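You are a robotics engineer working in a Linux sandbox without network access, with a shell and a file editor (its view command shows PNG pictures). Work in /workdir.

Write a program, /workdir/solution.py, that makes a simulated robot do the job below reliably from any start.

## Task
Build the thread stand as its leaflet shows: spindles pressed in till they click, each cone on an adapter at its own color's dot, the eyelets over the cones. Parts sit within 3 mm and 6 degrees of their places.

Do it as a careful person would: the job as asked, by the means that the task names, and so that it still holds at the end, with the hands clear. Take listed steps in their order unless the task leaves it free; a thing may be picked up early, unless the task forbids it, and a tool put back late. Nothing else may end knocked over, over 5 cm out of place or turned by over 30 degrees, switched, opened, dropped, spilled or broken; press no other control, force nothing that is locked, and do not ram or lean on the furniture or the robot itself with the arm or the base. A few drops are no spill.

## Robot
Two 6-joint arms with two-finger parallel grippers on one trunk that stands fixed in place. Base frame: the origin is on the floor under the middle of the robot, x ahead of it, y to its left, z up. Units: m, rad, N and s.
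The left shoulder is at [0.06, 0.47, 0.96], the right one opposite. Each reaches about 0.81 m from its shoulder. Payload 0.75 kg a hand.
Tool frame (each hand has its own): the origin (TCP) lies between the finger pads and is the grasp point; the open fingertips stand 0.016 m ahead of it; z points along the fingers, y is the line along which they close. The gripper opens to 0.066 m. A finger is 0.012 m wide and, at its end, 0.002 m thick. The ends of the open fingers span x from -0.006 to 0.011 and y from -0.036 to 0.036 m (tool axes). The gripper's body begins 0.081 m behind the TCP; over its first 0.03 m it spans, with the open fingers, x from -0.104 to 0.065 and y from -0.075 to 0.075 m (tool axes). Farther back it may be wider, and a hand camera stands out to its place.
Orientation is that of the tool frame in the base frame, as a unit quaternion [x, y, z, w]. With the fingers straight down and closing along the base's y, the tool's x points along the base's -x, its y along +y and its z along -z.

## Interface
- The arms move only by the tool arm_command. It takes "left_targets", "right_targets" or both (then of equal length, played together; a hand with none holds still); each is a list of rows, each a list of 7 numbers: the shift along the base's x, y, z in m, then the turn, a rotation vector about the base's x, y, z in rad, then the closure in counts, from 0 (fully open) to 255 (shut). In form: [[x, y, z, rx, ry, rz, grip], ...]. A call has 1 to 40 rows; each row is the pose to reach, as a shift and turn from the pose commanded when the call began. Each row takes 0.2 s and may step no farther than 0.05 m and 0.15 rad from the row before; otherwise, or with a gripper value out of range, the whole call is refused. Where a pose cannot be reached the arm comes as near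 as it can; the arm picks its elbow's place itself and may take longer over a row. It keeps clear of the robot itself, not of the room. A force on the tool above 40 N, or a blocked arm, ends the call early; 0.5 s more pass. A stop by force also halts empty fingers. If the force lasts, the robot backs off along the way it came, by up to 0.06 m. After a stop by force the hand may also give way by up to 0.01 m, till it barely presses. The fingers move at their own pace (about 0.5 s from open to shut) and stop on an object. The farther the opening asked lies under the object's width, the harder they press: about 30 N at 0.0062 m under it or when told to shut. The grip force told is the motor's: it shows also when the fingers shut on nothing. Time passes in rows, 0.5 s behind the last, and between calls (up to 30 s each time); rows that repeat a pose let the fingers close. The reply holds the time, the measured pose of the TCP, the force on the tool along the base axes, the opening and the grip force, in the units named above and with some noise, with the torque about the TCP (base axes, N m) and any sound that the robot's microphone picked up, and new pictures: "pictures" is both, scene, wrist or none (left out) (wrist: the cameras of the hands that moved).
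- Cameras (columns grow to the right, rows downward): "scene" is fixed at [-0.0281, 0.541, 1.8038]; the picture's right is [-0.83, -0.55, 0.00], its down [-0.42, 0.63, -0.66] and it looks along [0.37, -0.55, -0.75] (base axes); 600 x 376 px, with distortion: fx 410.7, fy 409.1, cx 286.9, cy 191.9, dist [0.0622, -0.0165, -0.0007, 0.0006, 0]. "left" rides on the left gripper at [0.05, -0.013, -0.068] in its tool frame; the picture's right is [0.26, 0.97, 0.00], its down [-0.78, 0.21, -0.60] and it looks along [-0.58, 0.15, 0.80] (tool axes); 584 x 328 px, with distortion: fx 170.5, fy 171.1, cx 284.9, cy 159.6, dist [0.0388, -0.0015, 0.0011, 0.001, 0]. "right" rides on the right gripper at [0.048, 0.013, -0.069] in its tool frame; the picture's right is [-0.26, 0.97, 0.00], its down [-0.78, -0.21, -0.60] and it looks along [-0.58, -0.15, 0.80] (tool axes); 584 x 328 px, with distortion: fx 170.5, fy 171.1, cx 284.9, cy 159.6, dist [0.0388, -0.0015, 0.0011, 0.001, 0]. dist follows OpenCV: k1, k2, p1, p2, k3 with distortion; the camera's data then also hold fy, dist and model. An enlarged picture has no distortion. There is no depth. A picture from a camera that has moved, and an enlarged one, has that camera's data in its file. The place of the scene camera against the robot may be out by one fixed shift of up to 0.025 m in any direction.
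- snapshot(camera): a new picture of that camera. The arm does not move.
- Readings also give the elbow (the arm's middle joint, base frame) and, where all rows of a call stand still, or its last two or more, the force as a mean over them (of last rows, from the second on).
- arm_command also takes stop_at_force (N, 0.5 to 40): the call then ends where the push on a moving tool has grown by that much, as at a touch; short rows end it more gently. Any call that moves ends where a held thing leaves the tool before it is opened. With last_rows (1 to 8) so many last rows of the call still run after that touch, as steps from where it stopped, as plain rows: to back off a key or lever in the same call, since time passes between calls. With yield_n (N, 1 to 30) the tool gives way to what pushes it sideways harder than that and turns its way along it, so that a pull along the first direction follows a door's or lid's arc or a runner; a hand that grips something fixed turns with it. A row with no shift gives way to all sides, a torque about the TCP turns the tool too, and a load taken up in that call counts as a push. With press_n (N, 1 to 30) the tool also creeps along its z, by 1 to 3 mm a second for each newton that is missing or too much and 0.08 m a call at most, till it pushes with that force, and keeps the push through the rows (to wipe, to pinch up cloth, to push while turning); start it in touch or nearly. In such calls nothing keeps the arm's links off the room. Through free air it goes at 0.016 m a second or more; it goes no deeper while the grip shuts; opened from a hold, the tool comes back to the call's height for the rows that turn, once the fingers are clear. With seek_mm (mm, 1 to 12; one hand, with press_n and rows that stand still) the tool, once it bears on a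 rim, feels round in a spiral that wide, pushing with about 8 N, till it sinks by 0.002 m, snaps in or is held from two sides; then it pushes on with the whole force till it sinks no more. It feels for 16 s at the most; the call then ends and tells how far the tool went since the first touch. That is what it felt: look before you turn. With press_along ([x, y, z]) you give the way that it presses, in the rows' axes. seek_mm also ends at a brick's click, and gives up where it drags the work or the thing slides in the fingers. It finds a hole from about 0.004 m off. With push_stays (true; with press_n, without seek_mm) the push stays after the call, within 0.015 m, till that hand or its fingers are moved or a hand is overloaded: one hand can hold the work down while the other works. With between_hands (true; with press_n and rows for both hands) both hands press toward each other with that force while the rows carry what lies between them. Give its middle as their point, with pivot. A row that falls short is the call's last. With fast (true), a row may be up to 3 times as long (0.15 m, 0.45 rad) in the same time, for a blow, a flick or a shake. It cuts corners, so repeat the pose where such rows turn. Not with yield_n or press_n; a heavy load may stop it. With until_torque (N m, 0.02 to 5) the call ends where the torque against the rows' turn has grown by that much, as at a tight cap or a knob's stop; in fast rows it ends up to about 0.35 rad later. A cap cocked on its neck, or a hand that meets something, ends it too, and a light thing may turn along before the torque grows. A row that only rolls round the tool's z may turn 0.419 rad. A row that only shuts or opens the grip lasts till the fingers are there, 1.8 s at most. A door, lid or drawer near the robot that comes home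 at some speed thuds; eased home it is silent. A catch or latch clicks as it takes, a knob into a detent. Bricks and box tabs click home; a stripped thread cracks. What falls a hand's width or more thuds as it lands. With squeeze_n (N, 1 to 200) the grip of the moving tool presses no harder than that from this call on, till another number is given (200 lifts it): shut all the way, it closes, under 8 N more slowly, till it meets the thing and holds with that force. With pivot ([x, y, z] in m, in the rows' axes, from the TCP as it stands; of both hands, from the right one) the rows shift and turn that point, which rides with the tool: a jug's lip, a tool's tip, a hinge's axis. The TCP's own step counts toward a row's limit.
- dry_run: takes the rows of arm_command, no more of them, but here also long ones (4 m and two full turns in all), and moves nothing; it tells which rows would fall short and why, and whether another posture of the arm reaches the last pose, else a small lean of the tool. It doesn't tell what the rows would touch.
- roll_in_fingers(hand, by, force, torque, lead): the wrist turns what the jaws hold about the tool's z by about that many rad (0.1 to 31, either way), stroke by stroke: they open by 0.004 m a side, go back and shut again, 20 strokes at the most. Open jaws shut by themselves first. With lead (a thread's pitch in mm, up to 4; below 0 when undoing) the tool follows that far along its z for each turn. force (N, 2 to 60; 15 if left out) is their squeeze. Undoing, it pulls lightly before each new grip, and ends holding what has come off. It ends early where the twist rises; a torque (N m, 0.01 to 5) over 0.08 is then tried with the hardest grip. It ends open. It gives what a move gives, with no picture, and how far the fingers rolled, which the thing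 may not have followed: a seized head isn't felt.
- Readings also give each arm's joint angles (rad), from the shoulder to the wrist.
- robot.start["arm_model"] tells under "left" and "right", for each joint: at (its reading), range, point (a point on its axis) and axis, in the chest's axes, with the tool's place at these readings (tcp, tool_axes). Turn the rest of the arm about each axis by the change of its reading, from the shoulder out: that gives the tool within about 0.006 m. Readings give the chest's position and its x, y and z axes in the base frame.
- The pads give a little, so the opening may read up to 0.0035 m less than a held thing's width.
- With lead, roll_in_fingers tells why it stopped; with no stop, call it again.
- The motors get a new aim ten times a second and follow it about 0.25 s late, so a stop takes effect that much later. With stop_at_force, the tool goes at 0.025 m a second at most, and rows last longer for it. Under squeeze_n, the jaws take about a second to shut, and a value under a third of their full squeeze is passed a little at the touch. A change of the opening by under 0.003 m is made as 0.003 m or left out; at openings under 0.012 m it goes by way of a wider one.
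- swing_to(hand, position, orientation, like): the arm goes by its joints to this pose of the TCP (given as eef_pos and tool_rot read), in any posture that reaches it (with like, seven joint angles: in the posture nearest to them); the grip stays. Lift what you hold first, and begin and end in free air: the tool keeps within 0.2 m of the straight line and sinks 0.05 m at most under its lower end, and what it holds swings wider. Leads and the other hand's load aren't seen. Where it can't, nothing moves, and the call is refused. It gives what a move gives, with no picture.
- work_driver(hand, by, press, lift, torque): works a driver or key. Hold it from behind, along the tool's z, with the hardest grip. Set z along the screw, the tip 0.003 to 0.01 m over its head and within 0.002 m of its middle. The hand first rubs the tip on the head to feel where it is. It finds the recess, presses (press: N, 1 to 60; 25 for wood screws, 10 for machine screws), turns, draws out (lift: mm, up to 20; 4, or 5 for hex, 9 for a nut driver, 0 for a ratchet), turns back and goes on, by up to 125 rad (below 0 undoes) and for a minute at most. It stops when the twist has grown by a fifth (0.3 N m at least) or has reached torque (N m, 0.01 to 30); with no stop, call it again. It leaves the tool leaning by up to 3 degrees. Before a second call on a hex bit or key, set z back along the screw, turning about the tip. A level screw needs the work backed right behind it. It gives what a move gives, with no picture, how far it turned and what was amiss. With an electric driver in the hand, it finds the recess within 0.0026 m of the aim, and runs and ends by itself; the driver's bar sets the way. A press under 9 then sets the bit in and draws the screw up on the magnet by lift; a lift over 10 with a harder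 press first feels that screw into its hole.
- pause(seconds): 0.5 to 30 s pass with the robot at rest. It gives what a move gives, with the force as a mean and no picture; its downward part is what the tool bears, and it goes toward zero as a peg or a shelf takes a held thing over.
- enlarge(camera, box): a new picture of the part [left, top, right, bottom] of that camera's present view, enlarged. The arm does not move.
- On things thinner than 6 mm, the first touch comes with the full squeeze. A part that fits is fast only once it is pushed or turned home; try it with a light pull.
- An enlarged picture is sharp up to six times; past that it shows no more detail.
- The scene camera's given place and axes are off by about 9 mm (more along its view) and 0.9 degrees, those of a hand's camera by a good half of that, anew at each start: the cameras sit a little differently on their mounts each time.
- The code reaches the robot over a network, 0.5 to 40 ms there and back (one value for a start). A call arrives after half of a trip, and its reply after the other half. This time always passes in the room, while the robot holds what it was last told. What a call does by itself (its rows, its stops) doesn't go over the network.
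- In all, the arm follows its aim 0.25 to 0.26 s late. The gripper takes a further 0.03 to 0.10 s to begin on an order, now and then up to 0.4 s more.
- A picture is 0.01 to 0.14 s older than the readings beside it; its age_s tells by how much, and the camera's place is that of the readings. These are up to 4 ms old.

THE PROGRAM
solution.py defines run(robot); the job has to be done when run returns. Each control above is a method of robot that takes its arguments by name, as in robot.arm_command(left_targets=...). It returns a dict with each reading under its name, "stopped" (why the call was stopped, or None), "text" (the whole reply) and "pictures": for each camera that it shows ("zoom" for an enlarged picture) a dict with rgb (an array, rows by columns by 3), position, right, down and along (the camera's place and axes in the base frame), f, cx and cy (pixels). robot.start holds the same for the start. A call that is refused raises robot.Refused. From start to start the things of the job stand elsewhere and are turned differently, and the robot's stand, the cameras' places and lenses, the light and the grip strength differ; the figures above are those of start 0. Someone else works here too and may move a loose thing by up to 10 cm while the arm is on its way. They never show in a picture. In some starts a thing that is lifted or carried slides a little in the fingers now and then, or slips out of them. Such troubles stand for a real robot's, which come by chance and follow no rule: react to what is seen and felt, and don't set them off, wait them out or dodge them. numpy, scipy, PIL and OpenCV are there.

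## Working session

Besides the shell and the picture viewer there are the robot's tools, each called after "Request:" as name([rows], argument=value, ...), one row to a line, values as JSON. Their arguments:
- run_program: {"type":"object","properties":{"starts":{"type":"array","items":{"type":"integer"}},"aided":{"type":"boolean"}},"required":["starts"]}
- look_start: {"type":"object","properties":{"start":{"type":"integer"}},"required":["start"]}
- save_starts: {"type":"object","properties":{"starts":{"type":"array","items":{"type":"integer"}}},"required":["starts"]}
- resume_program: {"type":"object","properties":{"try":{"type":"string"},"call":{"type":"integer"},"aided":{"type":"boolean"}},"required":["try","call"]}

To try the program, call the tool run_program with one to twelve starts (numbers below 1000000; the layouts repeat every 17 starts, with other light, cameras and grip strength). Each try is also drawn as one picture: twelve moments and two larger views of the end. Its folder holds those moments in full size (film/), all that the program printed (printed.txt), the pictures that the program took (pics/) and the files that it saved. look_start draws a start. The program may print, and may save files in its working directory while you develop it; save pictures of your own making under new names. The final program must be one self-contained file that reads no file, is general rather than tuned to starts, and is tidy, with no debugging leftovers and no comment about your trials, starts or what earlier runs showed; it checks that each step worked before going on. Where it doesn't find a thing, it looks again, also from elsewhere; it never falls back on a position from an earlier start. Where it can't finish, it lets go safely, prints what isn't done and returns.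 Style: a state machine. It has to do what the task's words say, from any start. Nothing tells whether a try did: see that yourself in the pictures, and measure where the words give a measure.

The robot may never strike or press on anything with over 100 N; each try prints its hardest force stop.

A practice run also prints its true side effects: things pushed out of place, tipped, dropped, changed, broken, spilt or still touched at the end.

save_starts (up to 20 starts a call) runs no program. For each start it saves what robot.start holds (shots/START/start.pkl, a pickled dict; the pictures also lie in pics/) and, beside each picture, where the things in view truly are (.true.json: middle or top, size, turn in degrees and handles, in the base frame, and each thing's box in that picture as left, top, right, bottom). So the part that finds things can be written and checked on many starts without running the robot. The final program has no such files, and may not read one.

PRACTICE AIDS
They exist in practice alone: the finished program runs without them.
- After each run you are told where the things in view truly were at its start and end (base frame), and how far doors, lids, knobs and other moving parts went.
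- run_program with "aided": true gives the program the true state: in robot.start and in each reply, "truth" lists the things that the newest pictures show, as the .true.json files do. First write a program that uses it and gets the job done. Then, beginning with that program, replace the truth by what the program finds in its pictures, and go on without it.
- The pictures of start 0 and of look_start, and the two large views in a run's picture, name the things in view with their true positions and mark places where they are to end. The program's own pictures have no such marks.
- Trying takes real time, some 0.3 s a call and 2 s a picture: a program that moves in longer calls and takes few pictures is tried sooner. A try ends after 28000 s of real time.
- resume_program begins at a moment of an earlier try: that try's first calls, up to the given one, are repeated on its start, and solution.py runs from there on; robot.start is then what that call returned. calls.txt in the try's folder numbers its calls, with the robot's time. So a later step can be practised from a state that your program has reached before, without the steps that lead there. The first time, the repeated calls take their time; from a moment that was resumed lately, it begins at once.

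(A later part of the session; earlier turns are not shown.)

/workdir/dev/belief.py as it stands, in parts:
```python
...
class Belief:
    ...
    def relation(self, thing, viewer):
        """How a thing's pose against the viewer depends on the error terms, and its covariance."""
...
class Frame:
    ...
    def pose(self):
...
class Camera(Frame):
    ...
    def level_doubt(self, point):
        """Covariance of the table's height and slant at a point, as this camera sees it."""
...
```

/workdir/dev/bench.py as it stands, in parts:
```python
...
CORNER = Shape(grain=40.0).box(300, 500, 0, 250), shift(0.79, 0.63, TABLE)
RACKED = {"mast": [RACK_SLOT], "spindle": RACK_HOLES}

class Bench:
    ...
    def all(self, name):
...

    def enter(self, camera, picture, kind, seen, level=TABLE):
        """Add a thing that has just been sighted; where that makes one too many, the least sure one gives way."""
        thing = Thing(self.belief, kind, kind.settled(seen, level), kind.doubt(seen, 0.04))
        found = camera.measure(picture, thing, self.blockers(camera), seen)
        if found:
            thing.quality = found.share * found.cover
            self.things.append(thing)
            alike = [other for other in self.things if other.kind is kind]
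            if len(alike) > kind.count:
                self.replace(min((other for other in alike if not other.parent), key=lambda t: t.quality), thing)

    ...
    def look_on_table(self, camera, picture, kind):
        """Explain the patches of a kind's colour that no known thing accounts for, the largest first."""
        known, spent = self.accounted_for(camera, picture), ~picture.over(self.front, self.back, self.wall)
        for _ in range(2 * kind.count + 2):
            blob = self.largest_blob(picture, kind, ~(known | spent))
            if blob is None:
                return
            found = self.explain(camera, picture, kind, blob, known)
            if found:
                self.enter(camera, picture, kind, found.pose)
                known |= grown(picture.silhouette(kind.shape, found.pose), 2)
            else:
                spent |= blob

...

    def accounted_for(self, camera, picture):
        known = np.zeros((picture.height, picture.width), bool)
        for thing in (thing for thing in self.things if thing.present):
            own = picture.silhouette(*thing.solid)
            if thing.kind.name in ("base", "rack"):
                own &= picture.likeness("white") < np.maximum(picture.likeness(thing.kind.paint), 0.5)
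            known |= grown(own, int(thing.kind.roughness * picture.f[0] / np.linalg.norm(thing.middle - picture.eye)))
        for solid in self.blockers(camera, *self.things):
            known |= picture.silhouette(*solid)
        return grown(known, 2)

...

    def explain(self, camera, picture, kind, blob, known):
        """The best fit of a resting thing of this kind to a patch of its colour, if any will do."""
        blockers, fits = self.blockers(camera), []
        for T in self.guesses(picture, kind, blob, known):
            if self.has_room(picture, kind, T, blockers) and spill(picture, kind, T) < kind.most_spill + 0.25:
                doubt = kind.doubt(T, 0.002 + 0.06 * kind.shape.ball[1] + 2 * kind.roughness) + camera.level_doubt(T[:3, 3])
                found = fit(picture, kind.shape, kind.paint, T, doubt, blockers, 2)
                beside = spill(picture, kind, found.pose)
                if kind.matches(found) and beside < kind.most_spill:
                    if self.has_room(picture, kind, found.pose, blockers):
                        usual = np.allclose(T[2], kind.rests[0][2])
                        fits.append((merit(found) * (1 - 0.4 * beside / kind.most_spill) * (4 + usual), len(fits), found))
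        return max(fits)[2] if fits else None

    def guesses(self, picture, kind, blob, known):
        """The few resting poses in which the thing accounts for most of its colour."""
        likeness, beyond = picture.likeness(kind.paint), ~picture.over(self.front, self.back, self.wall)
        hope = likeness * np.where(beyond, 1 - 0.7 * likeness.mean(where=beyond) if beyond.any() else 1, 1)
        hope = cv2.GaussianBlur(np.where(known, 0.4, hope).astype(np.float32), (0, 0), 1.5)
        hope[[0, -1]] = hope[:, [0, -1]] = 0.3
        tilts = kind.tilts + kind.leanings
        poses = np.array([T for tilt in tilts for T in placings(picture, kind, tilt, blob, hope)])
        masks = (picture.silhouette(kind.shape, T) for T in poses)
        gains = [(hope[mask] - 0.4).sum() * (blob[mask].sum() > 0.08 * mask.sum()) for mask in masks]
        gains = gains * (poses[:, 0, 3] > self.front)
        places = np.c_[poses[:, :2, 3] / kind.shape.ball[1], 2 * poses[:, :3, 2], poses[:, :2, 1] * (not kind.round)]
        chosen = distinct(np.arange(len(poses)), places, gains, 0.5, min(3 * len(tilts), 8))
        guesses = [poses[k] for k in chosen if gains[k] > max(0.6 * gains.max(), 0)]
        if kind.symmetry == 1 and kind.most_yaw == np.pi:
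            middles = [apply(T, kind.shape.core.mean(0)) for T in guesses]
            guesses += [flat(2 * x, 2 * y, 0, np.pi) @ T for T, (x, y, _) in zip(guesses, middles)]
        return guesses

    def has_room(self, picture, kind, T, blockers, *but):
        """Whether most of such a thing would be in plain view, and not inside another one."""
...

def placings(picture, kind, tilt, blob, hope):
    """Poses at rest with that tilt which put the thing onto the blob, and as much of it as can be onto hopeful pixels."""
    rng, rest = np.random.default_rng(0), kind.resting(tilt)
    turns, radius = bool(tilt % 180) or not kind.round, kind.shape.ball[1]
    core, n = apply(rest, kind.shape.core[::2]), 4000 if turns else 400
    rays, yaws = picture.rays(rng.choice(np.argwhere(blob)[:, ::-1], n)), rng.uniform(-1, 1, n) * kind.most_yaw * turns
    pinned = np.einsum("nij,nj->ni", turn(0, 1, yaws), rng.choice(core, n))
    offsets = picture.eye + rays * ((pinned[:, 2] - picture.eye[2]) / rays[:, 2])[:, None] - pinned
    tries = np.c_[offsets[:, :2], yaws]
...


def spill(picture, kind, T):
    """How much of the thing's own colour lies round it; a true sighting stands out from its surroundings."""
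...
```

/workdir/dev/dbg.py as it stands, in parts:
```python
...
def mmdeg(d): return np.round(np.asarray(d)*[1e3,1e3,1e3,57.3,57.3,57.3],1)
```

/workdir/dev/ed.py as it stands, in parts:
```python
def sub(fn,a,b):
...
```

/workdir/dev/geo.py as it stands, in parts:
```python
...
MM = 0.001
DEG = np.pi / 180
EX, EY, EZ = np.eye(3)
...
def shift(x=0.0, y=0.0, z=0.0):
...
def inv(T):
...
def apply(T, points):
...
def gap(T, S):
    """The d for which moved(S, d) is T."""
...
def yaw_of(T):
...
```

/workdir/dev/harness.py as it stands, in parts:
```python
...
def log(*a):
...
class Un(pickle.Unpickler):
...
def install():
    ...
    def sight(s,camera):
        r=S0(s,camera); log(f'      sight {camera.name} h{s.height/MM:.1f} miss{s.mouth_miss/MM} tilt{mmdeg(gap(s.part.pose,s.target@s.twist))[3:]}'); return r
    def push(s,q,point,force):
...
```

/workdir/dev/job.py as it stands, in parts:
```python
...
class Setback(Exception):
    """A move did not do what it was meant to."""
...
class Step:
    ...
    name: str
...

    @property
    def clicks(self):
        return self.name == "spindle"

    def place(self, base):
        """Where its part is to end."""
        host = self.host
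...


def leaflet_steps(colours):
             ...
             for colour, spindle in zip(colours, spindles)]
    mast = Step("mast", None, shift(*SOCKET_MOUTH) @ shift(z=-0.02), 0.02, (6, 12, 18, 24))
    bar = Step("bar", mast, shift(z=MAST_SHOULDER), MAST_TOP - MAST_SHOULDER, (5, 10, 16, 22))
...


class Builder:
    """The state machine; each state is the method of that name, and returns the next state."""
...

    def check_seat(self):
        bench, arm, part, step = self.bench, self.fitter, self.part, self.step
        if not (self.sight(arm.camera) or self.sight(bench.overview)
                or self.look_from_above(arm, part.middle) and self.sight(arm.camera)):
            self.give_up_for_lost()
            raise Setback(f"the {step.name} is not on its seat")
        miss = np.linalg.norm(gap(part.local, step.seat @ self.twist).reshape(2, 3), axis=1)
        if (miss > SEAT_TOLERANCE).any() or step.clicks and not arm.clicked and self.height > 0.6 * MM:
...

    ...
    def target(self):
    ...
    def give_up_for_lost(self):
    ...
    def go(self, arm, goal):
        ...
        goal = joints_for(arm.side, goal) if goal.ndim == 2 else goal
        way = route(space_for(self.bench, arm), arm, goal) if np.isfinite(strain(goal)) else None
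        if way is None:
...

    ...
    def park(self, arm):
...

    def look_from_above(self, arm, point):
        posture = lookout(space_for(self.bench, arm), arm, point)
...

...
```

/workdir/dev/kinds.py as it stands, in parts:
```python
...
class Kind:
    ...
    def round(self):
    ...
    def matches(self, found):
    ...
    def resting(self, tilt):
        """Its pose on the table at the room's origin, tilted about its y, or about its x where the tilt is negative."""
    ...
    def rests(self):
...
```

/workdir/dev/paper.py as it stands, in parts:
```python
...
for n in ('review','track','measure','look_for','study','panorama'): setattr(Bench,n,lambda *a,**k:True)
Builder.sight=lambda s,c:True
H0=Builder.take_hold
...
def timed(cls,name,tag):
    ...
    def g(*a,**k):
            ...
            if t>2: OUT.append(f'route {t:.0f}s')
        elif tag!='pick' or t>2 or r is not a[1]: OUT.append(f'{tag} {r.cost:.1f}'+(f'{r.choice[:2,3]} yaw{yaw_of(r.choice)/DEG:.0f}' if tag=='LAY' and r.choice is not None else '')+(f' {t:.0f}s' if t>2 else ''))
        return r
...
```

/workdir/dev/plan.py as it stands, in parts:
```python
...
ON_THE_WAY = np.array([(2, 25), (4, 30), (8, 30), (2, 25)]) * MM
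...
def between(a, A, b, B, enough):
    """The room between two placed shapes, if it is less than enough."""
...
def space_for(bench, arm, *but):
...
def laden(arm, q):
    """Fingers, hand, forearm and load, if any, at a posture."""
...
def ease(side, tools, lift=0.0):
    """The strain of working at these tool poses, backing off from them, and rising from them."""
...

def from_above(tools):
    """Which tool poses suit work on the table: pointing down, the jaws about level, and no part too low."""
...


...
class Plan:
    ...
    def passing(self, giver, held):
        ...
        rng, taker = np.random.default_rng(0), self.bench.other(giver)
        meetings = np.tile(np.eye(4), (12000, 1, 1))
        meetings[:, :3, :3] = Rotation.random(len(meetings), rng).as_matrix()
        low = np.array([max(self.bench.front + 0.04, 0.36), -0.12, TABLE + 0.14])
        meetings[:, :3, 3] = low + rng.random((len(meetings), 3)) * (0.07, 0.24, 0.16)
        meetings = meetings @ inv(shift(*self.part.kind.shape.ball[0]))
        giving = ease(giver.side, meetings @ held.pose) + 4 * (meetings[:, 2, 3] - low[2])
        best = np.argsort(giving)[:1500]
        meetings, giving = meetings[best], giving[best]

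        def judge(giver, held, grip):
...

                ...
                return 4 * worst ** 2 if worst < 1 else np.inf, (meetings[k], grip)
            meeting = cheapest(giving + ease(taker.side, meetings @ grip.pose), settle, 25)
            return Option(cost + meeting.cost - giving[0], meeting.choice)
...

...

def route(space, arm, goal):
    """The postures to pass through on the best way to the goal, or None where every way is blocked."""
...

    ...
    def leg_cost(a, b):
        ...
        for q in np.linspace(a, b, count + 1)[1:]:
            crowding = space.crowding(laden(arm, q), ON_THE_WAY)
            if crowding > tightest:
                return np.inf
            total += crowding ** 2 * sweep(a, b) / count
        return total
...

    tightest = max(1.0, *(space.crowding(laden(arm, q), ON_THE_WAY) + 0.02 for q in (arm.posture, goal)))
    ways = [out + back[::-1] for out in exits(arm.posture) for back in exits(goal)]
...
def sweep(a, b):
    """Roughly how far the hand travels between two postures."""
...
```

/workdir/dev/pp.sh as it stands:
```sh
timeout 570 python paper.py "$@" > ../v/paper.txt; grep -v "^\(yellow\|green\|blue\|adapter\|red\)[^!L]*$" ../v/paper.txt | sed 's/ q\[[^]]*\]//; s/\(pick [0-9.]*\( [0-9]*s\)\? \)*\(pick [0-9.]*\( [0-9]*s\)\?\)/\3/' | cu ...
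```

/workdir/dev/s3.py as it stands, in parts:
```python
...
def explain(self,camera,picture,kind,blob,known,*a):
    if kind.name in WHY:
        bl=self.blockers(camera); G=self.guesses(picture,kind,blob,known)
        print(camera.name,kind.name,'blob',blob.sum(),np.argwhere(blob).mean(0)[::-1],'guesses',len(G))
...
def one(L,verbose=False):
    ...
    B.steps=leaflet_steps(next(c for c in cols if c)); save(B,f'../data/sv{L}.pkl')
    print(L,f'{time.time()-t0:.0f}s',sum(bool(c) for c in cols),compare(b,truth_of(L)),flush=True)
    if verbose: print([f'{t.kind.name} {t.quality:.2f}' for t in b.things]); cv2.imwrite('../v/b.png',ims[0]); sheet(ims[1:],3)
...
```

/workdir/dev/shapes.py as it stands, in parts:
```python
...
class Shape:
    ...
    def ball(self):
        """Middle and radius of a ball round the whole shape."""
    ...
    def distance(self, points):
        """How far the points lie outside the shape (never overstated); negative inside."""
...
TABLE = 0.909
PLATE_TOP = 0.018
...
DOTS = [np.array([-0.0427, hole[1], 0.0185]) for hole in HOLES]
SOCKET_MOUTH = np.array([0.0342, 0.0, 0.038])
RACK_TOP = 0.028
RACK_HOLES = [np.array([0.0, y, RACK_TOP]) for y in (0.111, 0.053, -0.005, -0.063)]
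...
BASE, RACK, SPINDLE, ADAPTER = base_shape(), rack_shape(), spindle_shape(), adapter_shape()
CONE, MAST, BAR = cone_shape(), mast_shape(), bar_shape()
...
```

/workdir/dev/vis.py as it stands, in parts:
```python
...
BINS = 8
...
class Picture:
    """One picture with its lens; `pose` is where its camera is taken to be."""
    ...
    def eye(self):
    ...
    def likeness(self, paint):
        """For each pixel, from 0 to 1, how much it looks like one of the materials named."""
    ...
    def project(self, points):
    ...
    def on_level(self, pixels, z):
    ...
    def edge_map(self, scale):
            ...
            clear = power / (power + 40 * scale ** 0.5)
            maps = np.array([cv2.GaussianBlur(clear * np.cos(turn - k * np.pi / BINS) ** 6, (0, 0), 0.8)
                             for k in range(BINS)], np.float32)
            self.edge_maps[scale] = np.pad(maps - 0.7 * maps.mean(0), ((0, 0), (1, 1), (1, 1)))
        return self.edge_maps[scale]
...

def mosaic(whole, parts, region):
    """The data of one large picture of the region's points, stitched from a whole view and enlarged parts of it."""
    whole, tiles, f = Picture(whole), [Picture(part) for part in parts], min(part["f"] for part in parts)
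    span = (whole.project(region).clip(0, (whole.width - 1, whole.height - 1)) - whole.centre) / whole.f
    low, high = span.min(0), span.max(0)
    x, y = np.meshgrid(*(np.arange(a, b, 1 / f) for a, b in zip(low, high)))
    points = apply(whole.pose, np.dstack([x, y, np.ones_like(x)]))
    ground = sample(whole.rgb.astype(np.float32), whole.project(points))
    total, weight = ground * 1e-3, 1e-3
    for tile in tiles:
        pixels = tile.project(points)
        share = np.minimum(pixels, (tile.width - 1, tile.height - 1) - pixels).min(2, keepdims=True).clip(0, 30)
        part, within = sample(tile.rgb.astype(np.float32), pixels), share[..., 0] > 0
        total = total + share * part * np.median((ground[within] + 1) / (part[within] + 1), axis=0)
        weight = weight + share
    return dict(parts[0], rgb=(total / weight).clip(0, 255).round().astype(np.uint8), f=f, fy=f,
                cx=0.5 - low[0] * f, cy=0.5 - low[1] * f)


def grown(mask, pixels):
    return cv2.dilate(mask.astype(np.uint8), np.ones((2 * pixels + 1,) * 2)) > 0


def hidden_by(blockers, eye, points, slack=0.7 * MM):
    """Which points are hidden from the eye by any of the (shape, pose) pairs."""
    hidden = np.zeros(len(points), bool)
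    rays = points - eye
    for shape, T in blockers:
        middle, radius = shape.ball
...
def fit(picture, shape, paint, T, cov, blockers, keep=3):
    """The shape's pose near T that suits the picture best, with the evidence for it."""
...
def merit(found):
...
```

```bash
cd /workdir/dev; python - <<'E'
from ed import *
sub('shapes.py','SOCKET_MOUTH = np.array([0.0342, 0.0, 0.038])\n','SOCKET_FLOOR, SOCKET_DEPTH = np.array([0.0342, 0.0, 0.006]), 0.032\n')
sub('job.py','shift(*SOCKET_MOUTH) @ shift(z=-0.02), 0.02, (6, 12, 18, 24))','shift(*SOCKET_FLOOR), SOCKET_DEPTH, (6, 12, 18, 24))')
between('vis.py','def mosaic(','def grown(','''def mosaic(whole, parts, region):
    """The data of one large picture of the region's points, stitched from a whole view and enlarged parts of it."""
    whole, f = Picture(whole), min(part["f"] for part in parts)
    span = (whole.project(region).clip(0, (whole.width - 1, whole.height - 1)) - whole.centre) / whole.f * f
    centre, size = -span.min(0), np.ptp(span, axis=0).astype(int).tolist()

    def warped(picture, image, border):
        turned = whole.pose[:3, :3].T @ picture.pose[:3, :3]
        maps = cv2.initUndistortRectifyMap(lens(picture.f, picture.centre), picture.dist, turned, lens((f, f), centre),
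                                           size, cv2.CV_32FC1)
        return cv2.remap(image.astype(np.float32), *maps, cv2.INTER_LINEAR, borderMode=border)

    ground = warped(whole, whole.rgb, cv2.BORDER_REPLICATE)
    total, weight = ground * 1e-3, 1e-3
    for tile in map(Picture, parts):
        inset = cv2.distanceTransform(np.pad(np.ones_like(tile.rgb[1:-1, 1:-1, 0]), 1), cv2.DIST_C, 3).clip(0, 30)
        share, part = warped(tile, inset, cv2.BORDER_CONSTANT), warped(tile, tile.rgb, cv2.BORDER_REPLICATE)
        total += share[..., None] * part * np.median((ground[share > 0] + 1) / (part[share > 0] + 1), axis=0)
        weight = weight + share[..., None]
    return dict(parts[0], rgb=(total / weight).clip(0, 255).round().astype(np.uint8), f=f, fy=f,
                cx=centre[0] + 0.5, cy=centre[1] + 0.5)


def lens(f, centre):
    return np.array([[f[0], 0, centre[0]], [0, f[1], centre[1]], [0, 0, 1]])


''')
sub('vis.py','''            maps = np.array([cv2.GaussianBlur(clear * np.cos(turn - k * np.pi / BINS) ** 6, (0, 0), 0.8)
                             for k in range(BINS)], np.float32)
            self.edge_maps[scale] = np.pad(maps - 0.7 * maps.mean(0), ((0, 0), (1, 1), (1, 1)))''','''            maps = np.zeros((BINS, len(small) + 2, small.shape[1] + 2), np.float16)
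            for k in range(BINS):
                # The constant is 0.7 of the mean over all directions, so that mere clutter scores little.
                maps[k, 1:-1, 1:-1] = cv2.GaussianBlur(clear * (np.cos(turn - k * np.pi / BINS) ** 6 - 0.22), (0, 0), 0.8)
            self.edge_maps[scale] = maps''')
# levels
sub('bench.py','RACKED = {','SUPPORTS = {"base": PLATE_TOP, "rack": RACK_TOP}\nRACKED = {')
sub('bench.py','known, spent = self.accounted_for(camera, picture), ~picture','known, spent = self.accounted_for(camera, picture, kind), ~picture')
sub('bench.py','''    def accounted_for(self, camera, picture):
''','''    def accounted_for(self, camera, picture, kind):
        """The pixels of known things, but for those on a flat top that look more like a thing of this kind."""
''')
sub('bench.py','''            if thing.kind.name in ("base", "rack"):
                own &= picture.likeness("white") < np.maximum(picture.likeness(thing.kind.paint), 0.5)''','''            if thing.kind.name in SUPPORTS and kind.shape in HANDLED:
                own &= picture.likeness(kind.paint) < np.maximum(picture.likeness(thing.kind.paint), 0.5)''')
sub('bench.py','RACKED = {','HANDLED = (SPINDLE, ADAPTER, CONE, MAST, BAR)\nRACKED = {')
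sub('bench.py','''            found = self.explain(camera, picture, kind, blob, known)
            if found:
                self.enter(camera, picture, kind, found.pose)
''','''            found, level = self.explain(camera, picture, kind, blob, known)
            if found:
                self.enter(camera, picture, kind, found.pose, level)
''')
sub('bench.py','seen, level=TABLE):','seen, level):')
between('bench.py','    def explain(','    def guesses(','''    def levels(self, picture, kind, blob):
        """The heights of the tops on which a patch of the picture may lie."""
        middle, levels = np.argwhere(blob).mean(0)[::-1], [TABLE]
        for name, top in SUPPORTS.items():
            for support in self.all(name) if kind.shape in HANDLED else []:
                point = picture.on_level(middle, TABLE + top + 0.012) - EZ * 0.014
                levels += [TABLE + top] if support.kind.shape.distance(apply(inv(support.pose), point)) < 0.01 else []
        return levels

    def explain(self, camera, picture, kind, blob, known):
        """The best fit of a resting thing of this kind to a patch of its colour, if any will do, and its level."""
        blockers, fits = self.blockers(camera), [(0, 0, None, TABLE)]
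        for level in self.levels(picture, kind, blob):
            for T in self.guesses(picture, kind, blob, known, level):
                if not self.has_room(picture, kind, T, blockers) or spill(picture, kind, T) > kind.most_spill + 0.25:
                    continue
                doubt = kind.doubt(T, 0.002 + 0.06 * kind.shape.ball[1] + 2 * kind.roughness) + camera.level_doubt(T[:3, 3])
                found = fit(picture, kind.shape, kind.paint, T, doubt, blockers, 2)
                beside = spill(picture, kind, found.pose) / kind.most_spill
                if kind.matches(found) and beside < 1 and self.has_room(picture, kind, found.pose, blockers):
                    usual = np.allclose(T[2], kind.rests[0][2])
                    fits.append((merit(found) * (1 - 0.4 * beside) * (4 + usual), len(fits), found, level))
        return max(fits)[2:]

''')
sub('bench.py','def guesses(self, picture, kind, blob, known):','def guesses(self, picture, kind, blob, known, level):')
sub('bench.py','placings(picture, kind, tilt, blob, hope)])','placings(picture, kind, tilt, level, blob, hope)])')
sub('bench.py','def placings(picture, kind, tilt, blob, hope):','def placings(picture, kind, tilt, level, blob, hope):')
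sub('bench.py','np.random.default_rng(0), kind.resting(tilt)','np.random.default_rng(0), shift(z=level - TABLE) @ kind.resting(tilt)')
sub('s3.py','G=self.guesses(picture,kind,blob,known)','G=[T for lv in self.levels(picture,kind,blob) for T in self.guesses(picture,kind,blob,known,lv)]')
sub('s3.py',"print(L,f'{time.time()-t0:.0f}s'","print(L,f'{time.time()-t0:.0f}s {resource.getrusage(0).ru_maxrss//1024}MB'")
# loads stay over the table
sub('plan.py','''            crowding = space.crowding(laden(arm, q), ON_THE_WAY)
            if crowding > tightest:
                return np.inf
            total += crowding ** 2 * sweep(a, b) / count''','''            parts = laden(arm, q)
            crowding = space.crowding(parts, ON_THE_WAY)
            if crowding > tightest:
                return np.inf
            total += (crowding ** 2 + (0.2 * brink(bench, parts[-1][1]) if arm.load else 0)) * sweep(a, b) / count''')
sub('plan.py','def route(space, arm, goal):','def route(bench, arm, goal):')
sub('plan.py','''    tightest = max(1.0,''','''    space = space_for(bench, arm)
    tightest = max(1.0,''')
sub('job.py','route(space_for(self.bench, arm), arm, goal)','route(self.bench, arm, goal)')
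sub('plan.py','def from_above(','''def brink(bench, T):
    """How likely a part carried there is to go over the table's front edge if it drops: 0 to 1."""
    return np.clip(1 - (T[..., 0, 3] - bench.front) / (0.05 + 0.5 * np.abs(T[..., 2, 3] - TABLE)), 0, 1)


def from_above(''')
sub('plan.py','''        low = np.array([max(self.bench.front + 0.04, 0.36), -0.12, TABLE + 0.14])
        meetings[:, :3, 3] = low + rng.random((len(meetings), 3)) * (0.07, 0.24, 0.16)
        meetings = meetings @ inv(shift(*self.part.kind.shape.ball[0]))
        giving = ease(giver.side, meetings @ held.pose) + 4 * (meetings[:, 2, 3] - low[2])
''','''        low = np.array([max(self.bench.front + 0.03, 0.38), -0.14, TABLE + 0.08])
        meetings[:, :3, 3] = low + rng.random((len(meetings), 3)) * (0.12, 0.28, 0.2)
        meetings = meetings @ inv(shift(*self.part.kind.shape.ball[0]))
        giving = ease(giver.side, meetings @ held.pose) + 6 * (meetings[:, 2, 3] - low[2]) + 1.5 * brink(self.bench, meetings)
''')
sub('plan.py','''        meetings = np.tile(np.eye(4), (12000, 1, 1))''','''        meetings = np.tile(np.eye(4), (30000, 1, 1))''')
sub('plan.py','''        best = np.argsort(giving)[:1500]
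''','''        best = np.argsort(giving)[:5000]
''')
sub('plan.py','ease(taker.side, meetings @ grip.pose), settle, 25)','ease(taker.side, meetings @ grip.pose), settle, 80)')
between('job.py','    def check_seat(self)','        miss = np.linalg.norm','''    def check_seat(self):
        arm, part, step = self.fitter, self.part, self.step
        if not any(self.sight(camera) and self.height_doubt < 0.8 * MM for camera in self.inspections()):
            self.give_up_for_lost()
            raise Setback(f"the {step.name} is not on its seat")
''')
sub('job.py','''    @property
    def mouth_miss(self):''','''    @property
    def height_doubt(self):
        return self.bench.belief.relation(self.part, self.host)[1][2, 2] ** 0.5

    @property
    def mouth_miss(self):''')
sub('job.py','''    def look_from_above(self''','''    def inspections(self):
        """The cameras to look at the seat with, each as soon as it is in place."""
        arm = self.fitter
        yield arm.camera
        yield self.bench.overview
        if self.look_from_above(arm, self.part.middle):
            yield arm.camera
        self.park(arm)
        yield self.bench.overview

    def look_from_above(self''')
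sub('harness.py',"log(f'      sight {camera.name} h{s.height/MM:.1f} miss{s.mouth_miss/MM} tilt{mmdeg(gap(s.part.pose,s.target@s.twist))[3:]}')","log(f'      sight {camera.name} h{s.height/MM:.1f} miss{s.mouth_miss/MM} tilt{mmdeg(gap(s.part.pose,s.target@s.twist))[3:]} sd{s.height_doubt/MM:.2f}')")
sub('paper.py',"Builder.sight=lambda s,c:True","Builder.sight=lambda s,c:True; Builder.height_doubt=0")
sub('paper.py',"f'{r.choice[:2,3]} yaw{yaw_of(r.choice)/DEG:.0f}' if tag=='LAY' and r.choice is not None else '')","f'{r.choice[:2,3]} yaw{yaw_of(r.choice)/DEG:.0f}' if tag=='LAY' and r.choice is not None else f'{r.choice[0][:3,3]-(a[0].bench.front,0,TABLE)}' if tag=='pass' and r.choice else '')")
E
python s3.py; sh pp.sh 5 16
```

```text
0 17s 246MB 2 off [-4.  1.] worst 13 vase YAW mast -11/-14.0
1 19s 247MB 3 off [-5. -0.] worst 7 vase MISS thimble[0.59, 0.03]
2 16s 246MB 3 off [ 4. -0.] worst 6 vase 
3 18s 263MB 2 off [ 2. -8.] worst 10 red cone 
4 16s 246MB 2 off [ 4. -4.] worst 4 blue cone 
5 19s 288MB 3 off [2. 0.] worst 5 thimble 
6 18s 246MB 3 off [1. 4.] worst 7 vase 
7 13s 288MB 3 off [ 3. -1.] worst 6 vase 
8 17s 246MB 3 off [-2. -4.] worst 4 vase 
9 15s 307MB 3 off [-3. -2.] worst 4 vase 
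10 16s 250MB 3 off [1. 4.] worst 6 vase 
11 18s 307MB 3 off [1. 3.] worst 5 vase 
12 16s 263MB 2 off [ 0. -3.] worst 11 vase 
13 15s 307MB 3 off [-0.  0.] worst 6 rack 
14 18s 263MB 2 off [ 4. -5.] worst 9 vase 
15 20s 307MB 2 off [-1. -5.] worst 7 vase 
16 13s 263MB 3 off [-1. -3.] worst 5 red cone 
== L16
spindle pick 2.7 R:h24 w11/25 l60 c0.9 seat 1.1
spindle pick 2.7 R:h24 w11/25 l60 c0.9 seat 1.1
spindle pick 6.3 4s L:h24 w11/25 l105 c0.9 pass 2.1[0.13 0.14 0.08] 15s R:h50 w11/25 l0 c1.4 seat 0.0
spindle pick 6.5 L:h2 w4/18 l90 c2.6 pass 1.4[0.12 0.1  0.09] 43s R:h31 w11/25 l15 c0.5 seat 0.1
mast    pick 2.3 R:h99 w24/38 l-45 c1.3 seat 0.7
bar     pick 4.5 R:h19 w32/42 l30 c3.5 seat 0.2
cpu 83
== L5
spindle pick 5.4 L:h16 w11/25 l-75 c0.8 pass 3.0[0.05 0.13 0.1 ] 13s R:h50 w11/25 l30 c1.4 seat 0.2
spindle pick 5.7 3s L:h18 w11/25 l-75 c1.3 pass 3.3[0.11 0.04 0.21] 6s R:h50 w11/25 l30 c1.4 seat 0.2
spindle pick 7.0 5s L:h19 w11/25 l60 c1.7 pass 3.9[0.05 0.12 0.07] 4s R:h54 w11/25 l45 c1.9 seat 0.5
spindle pick 8.4 2s R:h55 w11/21 l60 c3.7 seat 1.1
mast    pick 4.0 R:h121 w24/38 l-75 c2.2 seat 1.5
bar     pick 5.1 R:h18 w32/42 l45 c4.1 seat 0.5
cpu 94
```

```bash
cd /workdir/dev; wc -l *.py; ls /workdir/runs | tail -5
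```

```text
   161 arm.py
    17 b1.py
   138 belief.py
   286 bench.py
    55 c1.py
    19 c2.py
     9 c3.py
    23 c4.py
     8 c5.py
    13 c6.py
     9 c7.py
     9 c8.py
    18 dbg.py
     4 ed.py
    31 g1.py
    25 g2.py
    11 g3.py
    30 g4.py
    15 g5.py
    24 g6.py
    23 g7.py
     4 g8.py
    79 geo.py
    84 harness.py
   436 job.py
    45 k1.py
    22 k2.py
    33 k3.py
    63 kin.py
    60 kin_old.py
   109 kinds.py
    23 lg.py
    32 m1.py
    51 m2.py
    61 m3.py
    31 m4.py
    51 meas.py
     9 ov.py
     7 p1.py
    48 paper.py
   354 plan.py
    59 s1.py
    35 s2.py
    44 s3.py
   256 shapes.py
     4 sol_dev.py
    13 t1.py
    11 t2.py
    12 top.py
   320 vis.py
   168 vis_old.py
    38 xl.py
  3490 total
024_start145
024_start146
024_start148
025_start146
025_start152
```

```bash
cd /workdir/dev; cat job.py
```

```text
from plan import *
from enum import Enum, auto

# ---------------------------------------------------------------- the job

MOST_SETBACKS = 9
MOST_PECKS = 8
SEAT_TOLERANCE = np.array([2.5 * MM, 5 * DEG])
LOOKOUTS = {"left": (0.25, 0.05), "right": (-0.48, -0.3, -0.14)}
REST_POSTURES = {"left": [tucked(0.9), tucked(1.5), np.array([1.5, 0.3, 1.2, 0.0, 1.9, 0.0])],
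                 "right": [tucked(0.0), tucked(0.3), tucked(0.6)]}


class State(Enum):
    CALIBRATE = auto()
    SURVEY = auto()
    NEXT_STEP = auto()
    PICK = auto()
    MAKE_ROOM = auto()
    HAND_OVER = auto()
    LINE_UP = auto()
    PRESS_HOME = auto()
    CHECK_SEAT = auto()
    RECOVER = auto()
    SET_DOWN = auto()
    FINISH = auto()
    END = auto()


class Setback(Exception):
    """A move did not do what it was meant to."""


@dataclass(eq=False)
class Step:
    """One part to fit: on which earlier step's part, where on it, how far it slides on, and with what pushes (N)."""
    name: str
    host: "Step"
    seat: np.ndarray
    lead: float
    pushes: tuple
    part: Thing = None

    @property
    def clicks(self):
        return self.name == "spindle"

    def place(self, base):
        """Where its part is to end."""
        host = self.host
        return (base.pose if not host else host.part.pose if host.part else host.place(base)) @ self.seat


def leaflet_steps(colours):
    spindles = [Step("spindle", None, shift(*hole), PEG, (10, 15, 20, 24, 28, 31)) for hole in HOLES]
    adapters = [Step("adapter", spindle, shift(z=FLANGE), SPINDLE_TOP - FLANGE, (4, 8, 12)) for spindle in spindles]
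    cones = [Step(colour + " cone", spindle, shift(z=FLANGE), SPINDLE_TOP - FLANGE, (4, 8))
             for colour, spindle in zip(colours, spindles)]
    mast = Step("mast", None, shift(*SOCKET_FLOOR), SOCKET_DEPTH, (6, 12, 18, 24))
    bar = Step("bar", mast, shift(z=MAST_SHOULDER), MAST_TOP - MAST_SHOULDER, (5, 10, 16, 22))
    return spindles + adapters + cones + [mast, bar]


class Builder:
    """The state machine; each state is the method of that name, and returns the next state."""

    def __init__(self, robot):
        self.bench, self.state, self.setbacks = Bench(robot), State.CALIBRATE, 0
        self.steps, self.step, self.part, self.twist = [], None, None, np.eye(4)

    def advance(self):
        try:
            self.state = getattr(self, self.state.name.lower())()
        except Setback as setback:
            print(f"{self.state.name.lower()}: {setback}")
            self.setbacks += 1
            self.state = State.RECOVER if self.setbacks < MOST_SETBACKS + 4 else State.END

    # ---- states

    def calibrate(self):
        for arm in self.bench.arms:
            self.bench.calibrate_hand(arm)
            arm.travel([arm.posture, self.rest_posture(arm)])
        return State.SURVEY

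    def survey(self):
        bench = self.bench
        for camera, picture in self.views():
            bench.study(camera, picture)
            if bench.one("base") and not self.steps:
                colours = bench.dot_colours(camera, picture)
                self.steps = leaflet_steps(colours) if colours else []
        if not (bench.one("base") and self.steps):
            raise Setback("the base and its dots are not to be seen")
        return self.onward()

    def next_step(self):
        self.step, self.part, self.setbacks = self.due, None, 0
        return State.PICK if self.step else State.FINISH

    def pick(self):
        option = NO_OPTION
        for part in self.bench.loose(self.step.name):
            option = self.plan(part).picking(option, aside=self.step is not self.due)
        if not option.choice:
            return State.MAKE_ROOM
        self.part, arm, grip = option.choice
        self.park(self.bench.other(arm))
        self.take_hold(arm, grip)
        self.glide(arm, shift(z=LIFT) @ arm.pose)
        self.check_hold(arm)
        return self.onward()

    def make_room(self):
        """Turn to a tall part of a later step that stands in the way, to lay it aside."""
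        bench, wanted = self.bench, self.bench.loose(self.due.name)
        hindrances = [(np.linalg.norm((thing.middle - part.middle)[:2]) - thing.corners[:, 2].max() + TABLE, k)
                      for k, step in enumerate(self.steps) for thing in bench.loose(step.name) for part in wanted
                      if step.name != self.due.name and thing.middle[2] > TABLE + 0.03]
        if self.step is not self.due or not hindrances or min(hindrances)[0] > 0.02:
            self.step = self.due
            raise Setback(f"no {self.step.name} is within sight and reach")
        self.step = self.steps[min(hindrances)[1]]
        return State.PICK

    def hand_over(self):
        giver, taker = self.holder, self.bench.other(self.holder)
        option = self.plan(self.part).passing(giver, giver.grip)
        if not option.choice:
            return State.SET_DOWN
        meeting, grip = option.choice
        self.park(taker)
        self.go(giver, meeting @ giver.grip.pose)
        self.check_hold(giver)
        self.take_hold(taker, grip)
        self.let_go(giver)
        self.park(giver)
        self.check_hold(taker)
        return self.onward()

    def line_up(self):
        """Bring the part over its seat, and dab it down from just above until it goes on."""
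        bench, arm, lead = self.bench, self.holder, self.step.lead
        self.twist = inv(self.target) @ self.plan(self.part).seating(arm.grip).choice
        self.go(arm, self.tool_over_seat(lead + HOVER))
        self.check_hold(arm)
        bench.review(arm.camera, arm.camera.take(), [bench.one("base")])
        if not bench.one("base"):
            raise Setback("the base is not where it was")
        self.sight(bench.overview)
        self.sight(arm.camera)
        arm.clicked = False
        for _ in range(MOST_PECKS):
            for leeway in (0.7 * MM, 0.9 * MM, 1.2 * MM):
                self.glide(arm, self.tool_over_seat(lead + 3.5 * MM), 0.004)
                self.sight(arm.camera)
                if np.linalg.norm(self.mouth_miss) < leeway:
                    break
            self.glide(arm, self.tool_over_seat(lead - 7 * MM), 0.003, free=False)
            if arm.clicked or self.sight(arm.camera) and self.height < lead - 2.5 * MM:
                return State.PRESS_HOME
            arm.relax()
            self.glide(arm, shift(z=8 * MM) @ arm.pose, 0.004)
        raise Setback(f"the {self.step.name} does not go on")

    def press_home(self):
        arm, step = self.fitter, self.step
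        if not arm.load:
            self.take_hold(arm, arm.grip)
            self.check_hold(arm)
        self.glide(arm, self.tool_over_seat(0.0), 0.006, free=False)
        for force in step.pushes:
            if arm.clicked or not arm.push(joints_for(arm.side, self.tool_over_seat(max(self.height, 0))),
                                           self.target[:3, 3], -EZ * force):
                break
            if not step.clicks and self.sight(arm.camera) and self.height < MM:
                break
        arm.relax()
        self.leave_on_seat()
        self.let_go(arm)
        return State.CHECK_SEAT

    def check_seat(self):
        arm, part, step = self.fitter, self.part, self.step
        if not any(self.sight(camera) and self.height_doubt < 0.8 * MM for camera in self.inspections()):
            self.give_up_for_lost()
            raise Setback(f"the {step.name} is not on its seat")
        miss = np.linalg.norm(gap(part.local, step.seat @ self.twist).reshape(2, 3), axis=1)
        if (miss > SEAT_TOLERANCE).any() or step.clicks and not arm.clicked and self.height > 0.6 * MM:
            raise Setback(f"the {step.name} is not home")
        step.part = part
        return State.NEXT_STEP

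    def recover(self):
        bench = self.bench
        if self.holder and self.holder.width < EMPTY:
            self.holder.load = None
            if bench.one("base") and np.linalg.norm(self.mouth_miss) < 8 * MM:
                self.leave_on_seat()
                self.come_clear(self.fitter)
                return State.CHECK_SEAT
            self.give_up_for_lost()
        for arm in sorted(bench.arms, key=lambda arm: arm is self.holder):
            self.come_clear(arm)
        if self.setbacks >= MOST_SETBACKS:
            return State.SET_DOWN if self.holder else State.FINISH
        if self.holder:
            bench.study(bench.overview, bench.panorama())
            fit_to_go_on = self.setbacks % 2 and bench.one("base") and self.sight_load(self.holder)
            return self.onward() if fit_to_go_on else State.SET_DOWN
        return State.SURVEY if self.setbacks > 1 or not self.step or bench.mislaid() else self.onward()

    def set_down(self):
        """Lay the part on the table, to be picked up afresh."""
        arm, part = self.holder, self.part
        self.park(self.bench.other(arm))
        place = self.plan(part).laying(arm).choice
        if place is None:
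            raise Setback(f"there is no room to lay the {part.kind.name} down")
        self.go(arm, shift(z=LIFT) @ place @ inv(part.local))
        self.check_hold(arm)
        self.glide(arm, shift(z=-MM) @ place @ inv(part.local), 0.006, free=False)
        part.put(place, part.kind.doubt(place, 5 * MM))
        self.let_go(arm)
        self.bench.study(arm.camera, arm.camera.take())
        self.step, self.part, self.setbacks = self.due, None, self.setbacks + 1
        return State.PICK if self.setbacks < MOST_SETBACKS else State.FINISH

    def finish(self):
        for arm in self.bench.arms:
            self.park(arm)
        return State.END

    # ---- where the part is, and where it is to go

    @property
    def holder(self):
        return next((arm for arm in self.bench.arms if arm.load), None)

    @property
    def due(self):
        return next((step for step in self.steps if not step.part), None)

    @property
    def host(self):
        return self.step.host.part if self.step.host else self.bench.one("base")

    @property
    def target(self):
        return self.step.place(self.bench.one("base"))

    @property
    def fitter(self):
        return nearest_arm(self.bench, self.target)

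    @property
    def height(self):
        return (inv(self.target) @ self.part.pose)[2, 3]

    @property
    def height_doubt(self):
        return self.bench.belief.relation(self.part, self.host)[1][2, 2] ** 0.5

    @property
    def mouth_miss(self):
        """How far sideways the end that goes on first is off its line."""
        tip = EZ * -PEG if self.step.clicks else np.zeros(3)
        return apply(inv(self.target) @ self.part.pose, tip)[:2]

    def tool_over_seat(self, height):
        return self.target @ self.twist @ shift(z=height) @ inv(self.part.local)

    def plan(self, part):
        return Plan(self.bench, part, self.target, self.step.lead)

    def onward(self):
        """The state that takes the job on from where the part is now."""
        if not self.step:
            return State.NEXT_STEP
        if not (self.part and self.part.parent):
            return State.PICK
        if not self.holder:
            return State.PRESS_HOME
        if self.step is not self.due:
            return State.SET_DOWN
        if self.holder is not self.fitter:
            return State.HAND_OVER
        return State.SET_DOWN if self.plan(self.part).seating(self.holder.grip).choice is None else State.LINE_UP

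    def leave_on_seat(self):
        """Once it is let go, the part stays as high as it is or slides down."""
        half = np.clip(self.height, 0, self.step.lead) / 2
        doubt = spread((0.4 * MM, 0.4 * MM, half + 2 * MM), 2 * DEG)
        self.part.put(self.step.seat @ self.twist @ shift(z=half), doubt, self.host)
        self.bench.one("base").loosen(spread((0.5 * MM, 0.5 * MM, 0), (0, 0, 0.3 * DEG)))

    def give_up_for_lost(self):
        place = self.part.kind.settled(self.part.pose, TABLE)
        self.part.put(place, self.part.kind.doubt(place, 8 * MM))
        self.bench.miss(self.part)

    # ---- moves

    def go(self, arm, goal):
        """Travel to a tool pose or a posture, round whatever is in the way."""
        goal = joints_for(arm.side, goal) if goal.ndim == 2 else goal
        way = route(self.bench, arm, goal) if np.isfinite(strain(goal)) else None
        if way is None:
            raise Setback(f"there is no free way for the {arm.side} hand")
        if not arm.travel(way):
            raise Setback(f"the {arm.side} hand was stopped on its way")

    def glide(self, arm, goal, step=0.012, free=True):
        if not arm.glide(goal, step, free):
            raise Setback(f"the {arm.side} hand was stopped")

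    def rest_posture(self, arm):
        """The posture at rest that hides least of the table from the fixed camera."""
        table = np.array([(x, y, TABLE) for x in np.arange(0.3, 0.7, 0.04) for y in np.arange(-0.68, 0.42, 0.04)])
        eye = self.bench.overview.pose[:3, 3]
        return min(REST_POSTURES[arm.side], key=lambda q: hidden_by(arm.body(q), eye, table, 0.005).sum() // 4)

    def park(self, arm):
        rest = self.rest_posture(arm)
        if sweep(arm.posture, rest) > 0.05:
            self.go(arm, rest)

    def come_clear(self, arm):
        """Lift the load off whatever it is close to, or draw the empty hand back from it."""
        if not arm.load and arm.closure == SHUT and arm.width > EMPTY:
            arm.open_to(arm.width + 0.012)
        for _ in range(4):
            goal = shift(z=0.025) @ arm.pose if arm.load else arm.pose @ shift(z=-0.025)
            crowded = space_for(self.bench, arm).crowding(laden(arm, arm.posture), ON_THE_WAY) > 0.5
            if crowded and np.isfinite(strain(joints_for(arm.side, goal))):
                arm.glide(goal, free=False)

    def take_hold(self, arm, grip):
        bench, part, camera = self.bench, self.part, arm.camera
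        self.go(arm, part.pose @ grip.pose @ shift(z=-STAND_OFF))
        arm.open_to(grip.opening)
        picture = camera.take()
        bench.review(camera, picture, [thing for thing in bench.things if thing is not part and thing.kind.roughness < MM])
        if not bench.track(camera, picture, part, [] if part.parent else [part.kind.doubt(part.pose, 6 * MM)]):
            if not part.parent:
                bench.miss(part)
                bench.look_for(camera, picture, bench.mislaid())
            raise Setback(f"the {part.kind.name} is not where it was")
        bench.look_for(camera, picture, bench.mislaid())
        space = space_for(bench, arm, part)
        if any(space.crowding(parts, AT_WORK * (0, 1)) >= 1 for parts in backing(arm.side, part.pose @ grip.pose, grip.opening)):
            raise Setback(f"there is no room to grip the {part.kind.name}")
        self.glide(arm, part.pose @ grip.pose @ shift(z=-0.024))
        if not bench.measure(camera, camera.take(part.corners), part):
            raise Setback(f"the {part.kind.name} is not where it was")
        for _ in range(3):
            self.glide(arm, part.pose @ grip.pose, 0.006)
            if np.linalg.norm(gap(arm.pose, part.pose @ grip.pose)[:3]) < 2 * MM:
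                break
        held = inv(arm.pose) @ part.pose
        arm.open_to(0)
        if not max(grip.width - 4.5 * MM, EMPTY) < arm.width < grip.width + 2 * MM:
            raise Setback(f"the fingers closed to {arm.width / MM:.1f} mm")
        held[:3, 3] -= EY * apply(held @ grip.pose, (PAD_MIDDLE, 0, 0.006))[1]
        part.put(held, spread(0, 0), arm)
        arm.load, arm.grip = part, grip
        part.loosen(arm.slip_doubt())

    def let_go(self, arm):
        arm.load = None
        arm.open_to(arm.grip.opening)
        self.glide(arm, arm.pose @ shift(z=-STAND_OFF))

    # ---- looks

    def views(self):
        """Pictures of the whole table from the fixed camera, then of its parts from the hands; elsewhere each time."""
        bench = self.bench
        for arm in bench.arms:
            self.park(arm)
        yield bench.overview, bench.panorama()
        stray = rot(EZ * 2.4 * self.setbacks) @ EX * 0.06 * bool(self.setbacks)
        for arm in bench.arms:
            arm.open_to(OPEN)
            for y in LOOKOUTS[arm.side]:
                point = np.array([bench.front + 0.11, y, TABLE]) + stray
                if self.look_from_above(arm, point):
                    yield arm.camera, arm.camera.take(box_corners(point - (0.11, 0.17, 0), point + (0.17, 0.17, 0)))
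            self.park(arm)

    def inspections(self):
        """The cameras to look at the seat with, each as soon as it is in place."""
        arm = self.fitter
        yield arm.camera
        yield self.bench.overview
        if self.look_from_above(arm, self.part.middle):
            yield arm.camera
        self.park(arm)
        yield self.bench.overview

    def look_from_above(self, arm, point):
        posture = lookout(space_for(self.bench, arm), arm, point)
        if posture is not None:
            self.go(arm, posture)
        return posture is not None

    def sight_load(self, arm):
        """Measure how the load sits between the fingers."""
        part, camera, slip = arm.load, arm.camera, arm.slip_doubt()
        found = (self.bench.track(camera, camera.take(part.corners), part, [4 * slip])
                 or self.bench.track(camera, camera.take(), part, [16 * slip, 64 * slip]))
        arm.grip = arm.grip._replace(pose=inv(part.local))
        return found

    def check_hold(self, arm):
        if arm.width < EMPTY or not self.sight_load(arm):
            raise Setback(f"the {self.part.kind.name} is not in the hand as it was")

    def sight(self, camera):
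        """Measure the part and what it goes on in one picture; tells whether the part was seen."""
        bench, mouth = self.bench, apply(self.target, EZ * self.step.lead)
        picture = camera.take(np.r_[self.part.corners, box_corners(mouth - (0.04, 0.05, 0), mouth + (0.04, 0.05, 0))])
        for thing in dict.fromkeys((bench.one("base"), self.host)):
            if bench.in_view(camera, picture, thing) > 0.1:
                bench.measure(camera, picture, thing)
        slips = [4 * self.holder.slip_doubt()] if self.holder and camera.arm else []
        return bench.in_view(camera, picture, self.part) > 0.1 and bench.track(camera, picture, self.part, slips)


def run(robot):
    builder = Builder(robot)
    while builder.state is not State.END:
        builder.advance()
    undone = [step.name for step in builder.steps if not step.part] if builder.steps else ["everything"]
    print("not fitted: " + ", ".join(undone) if undone else "the thread stand is built")
```

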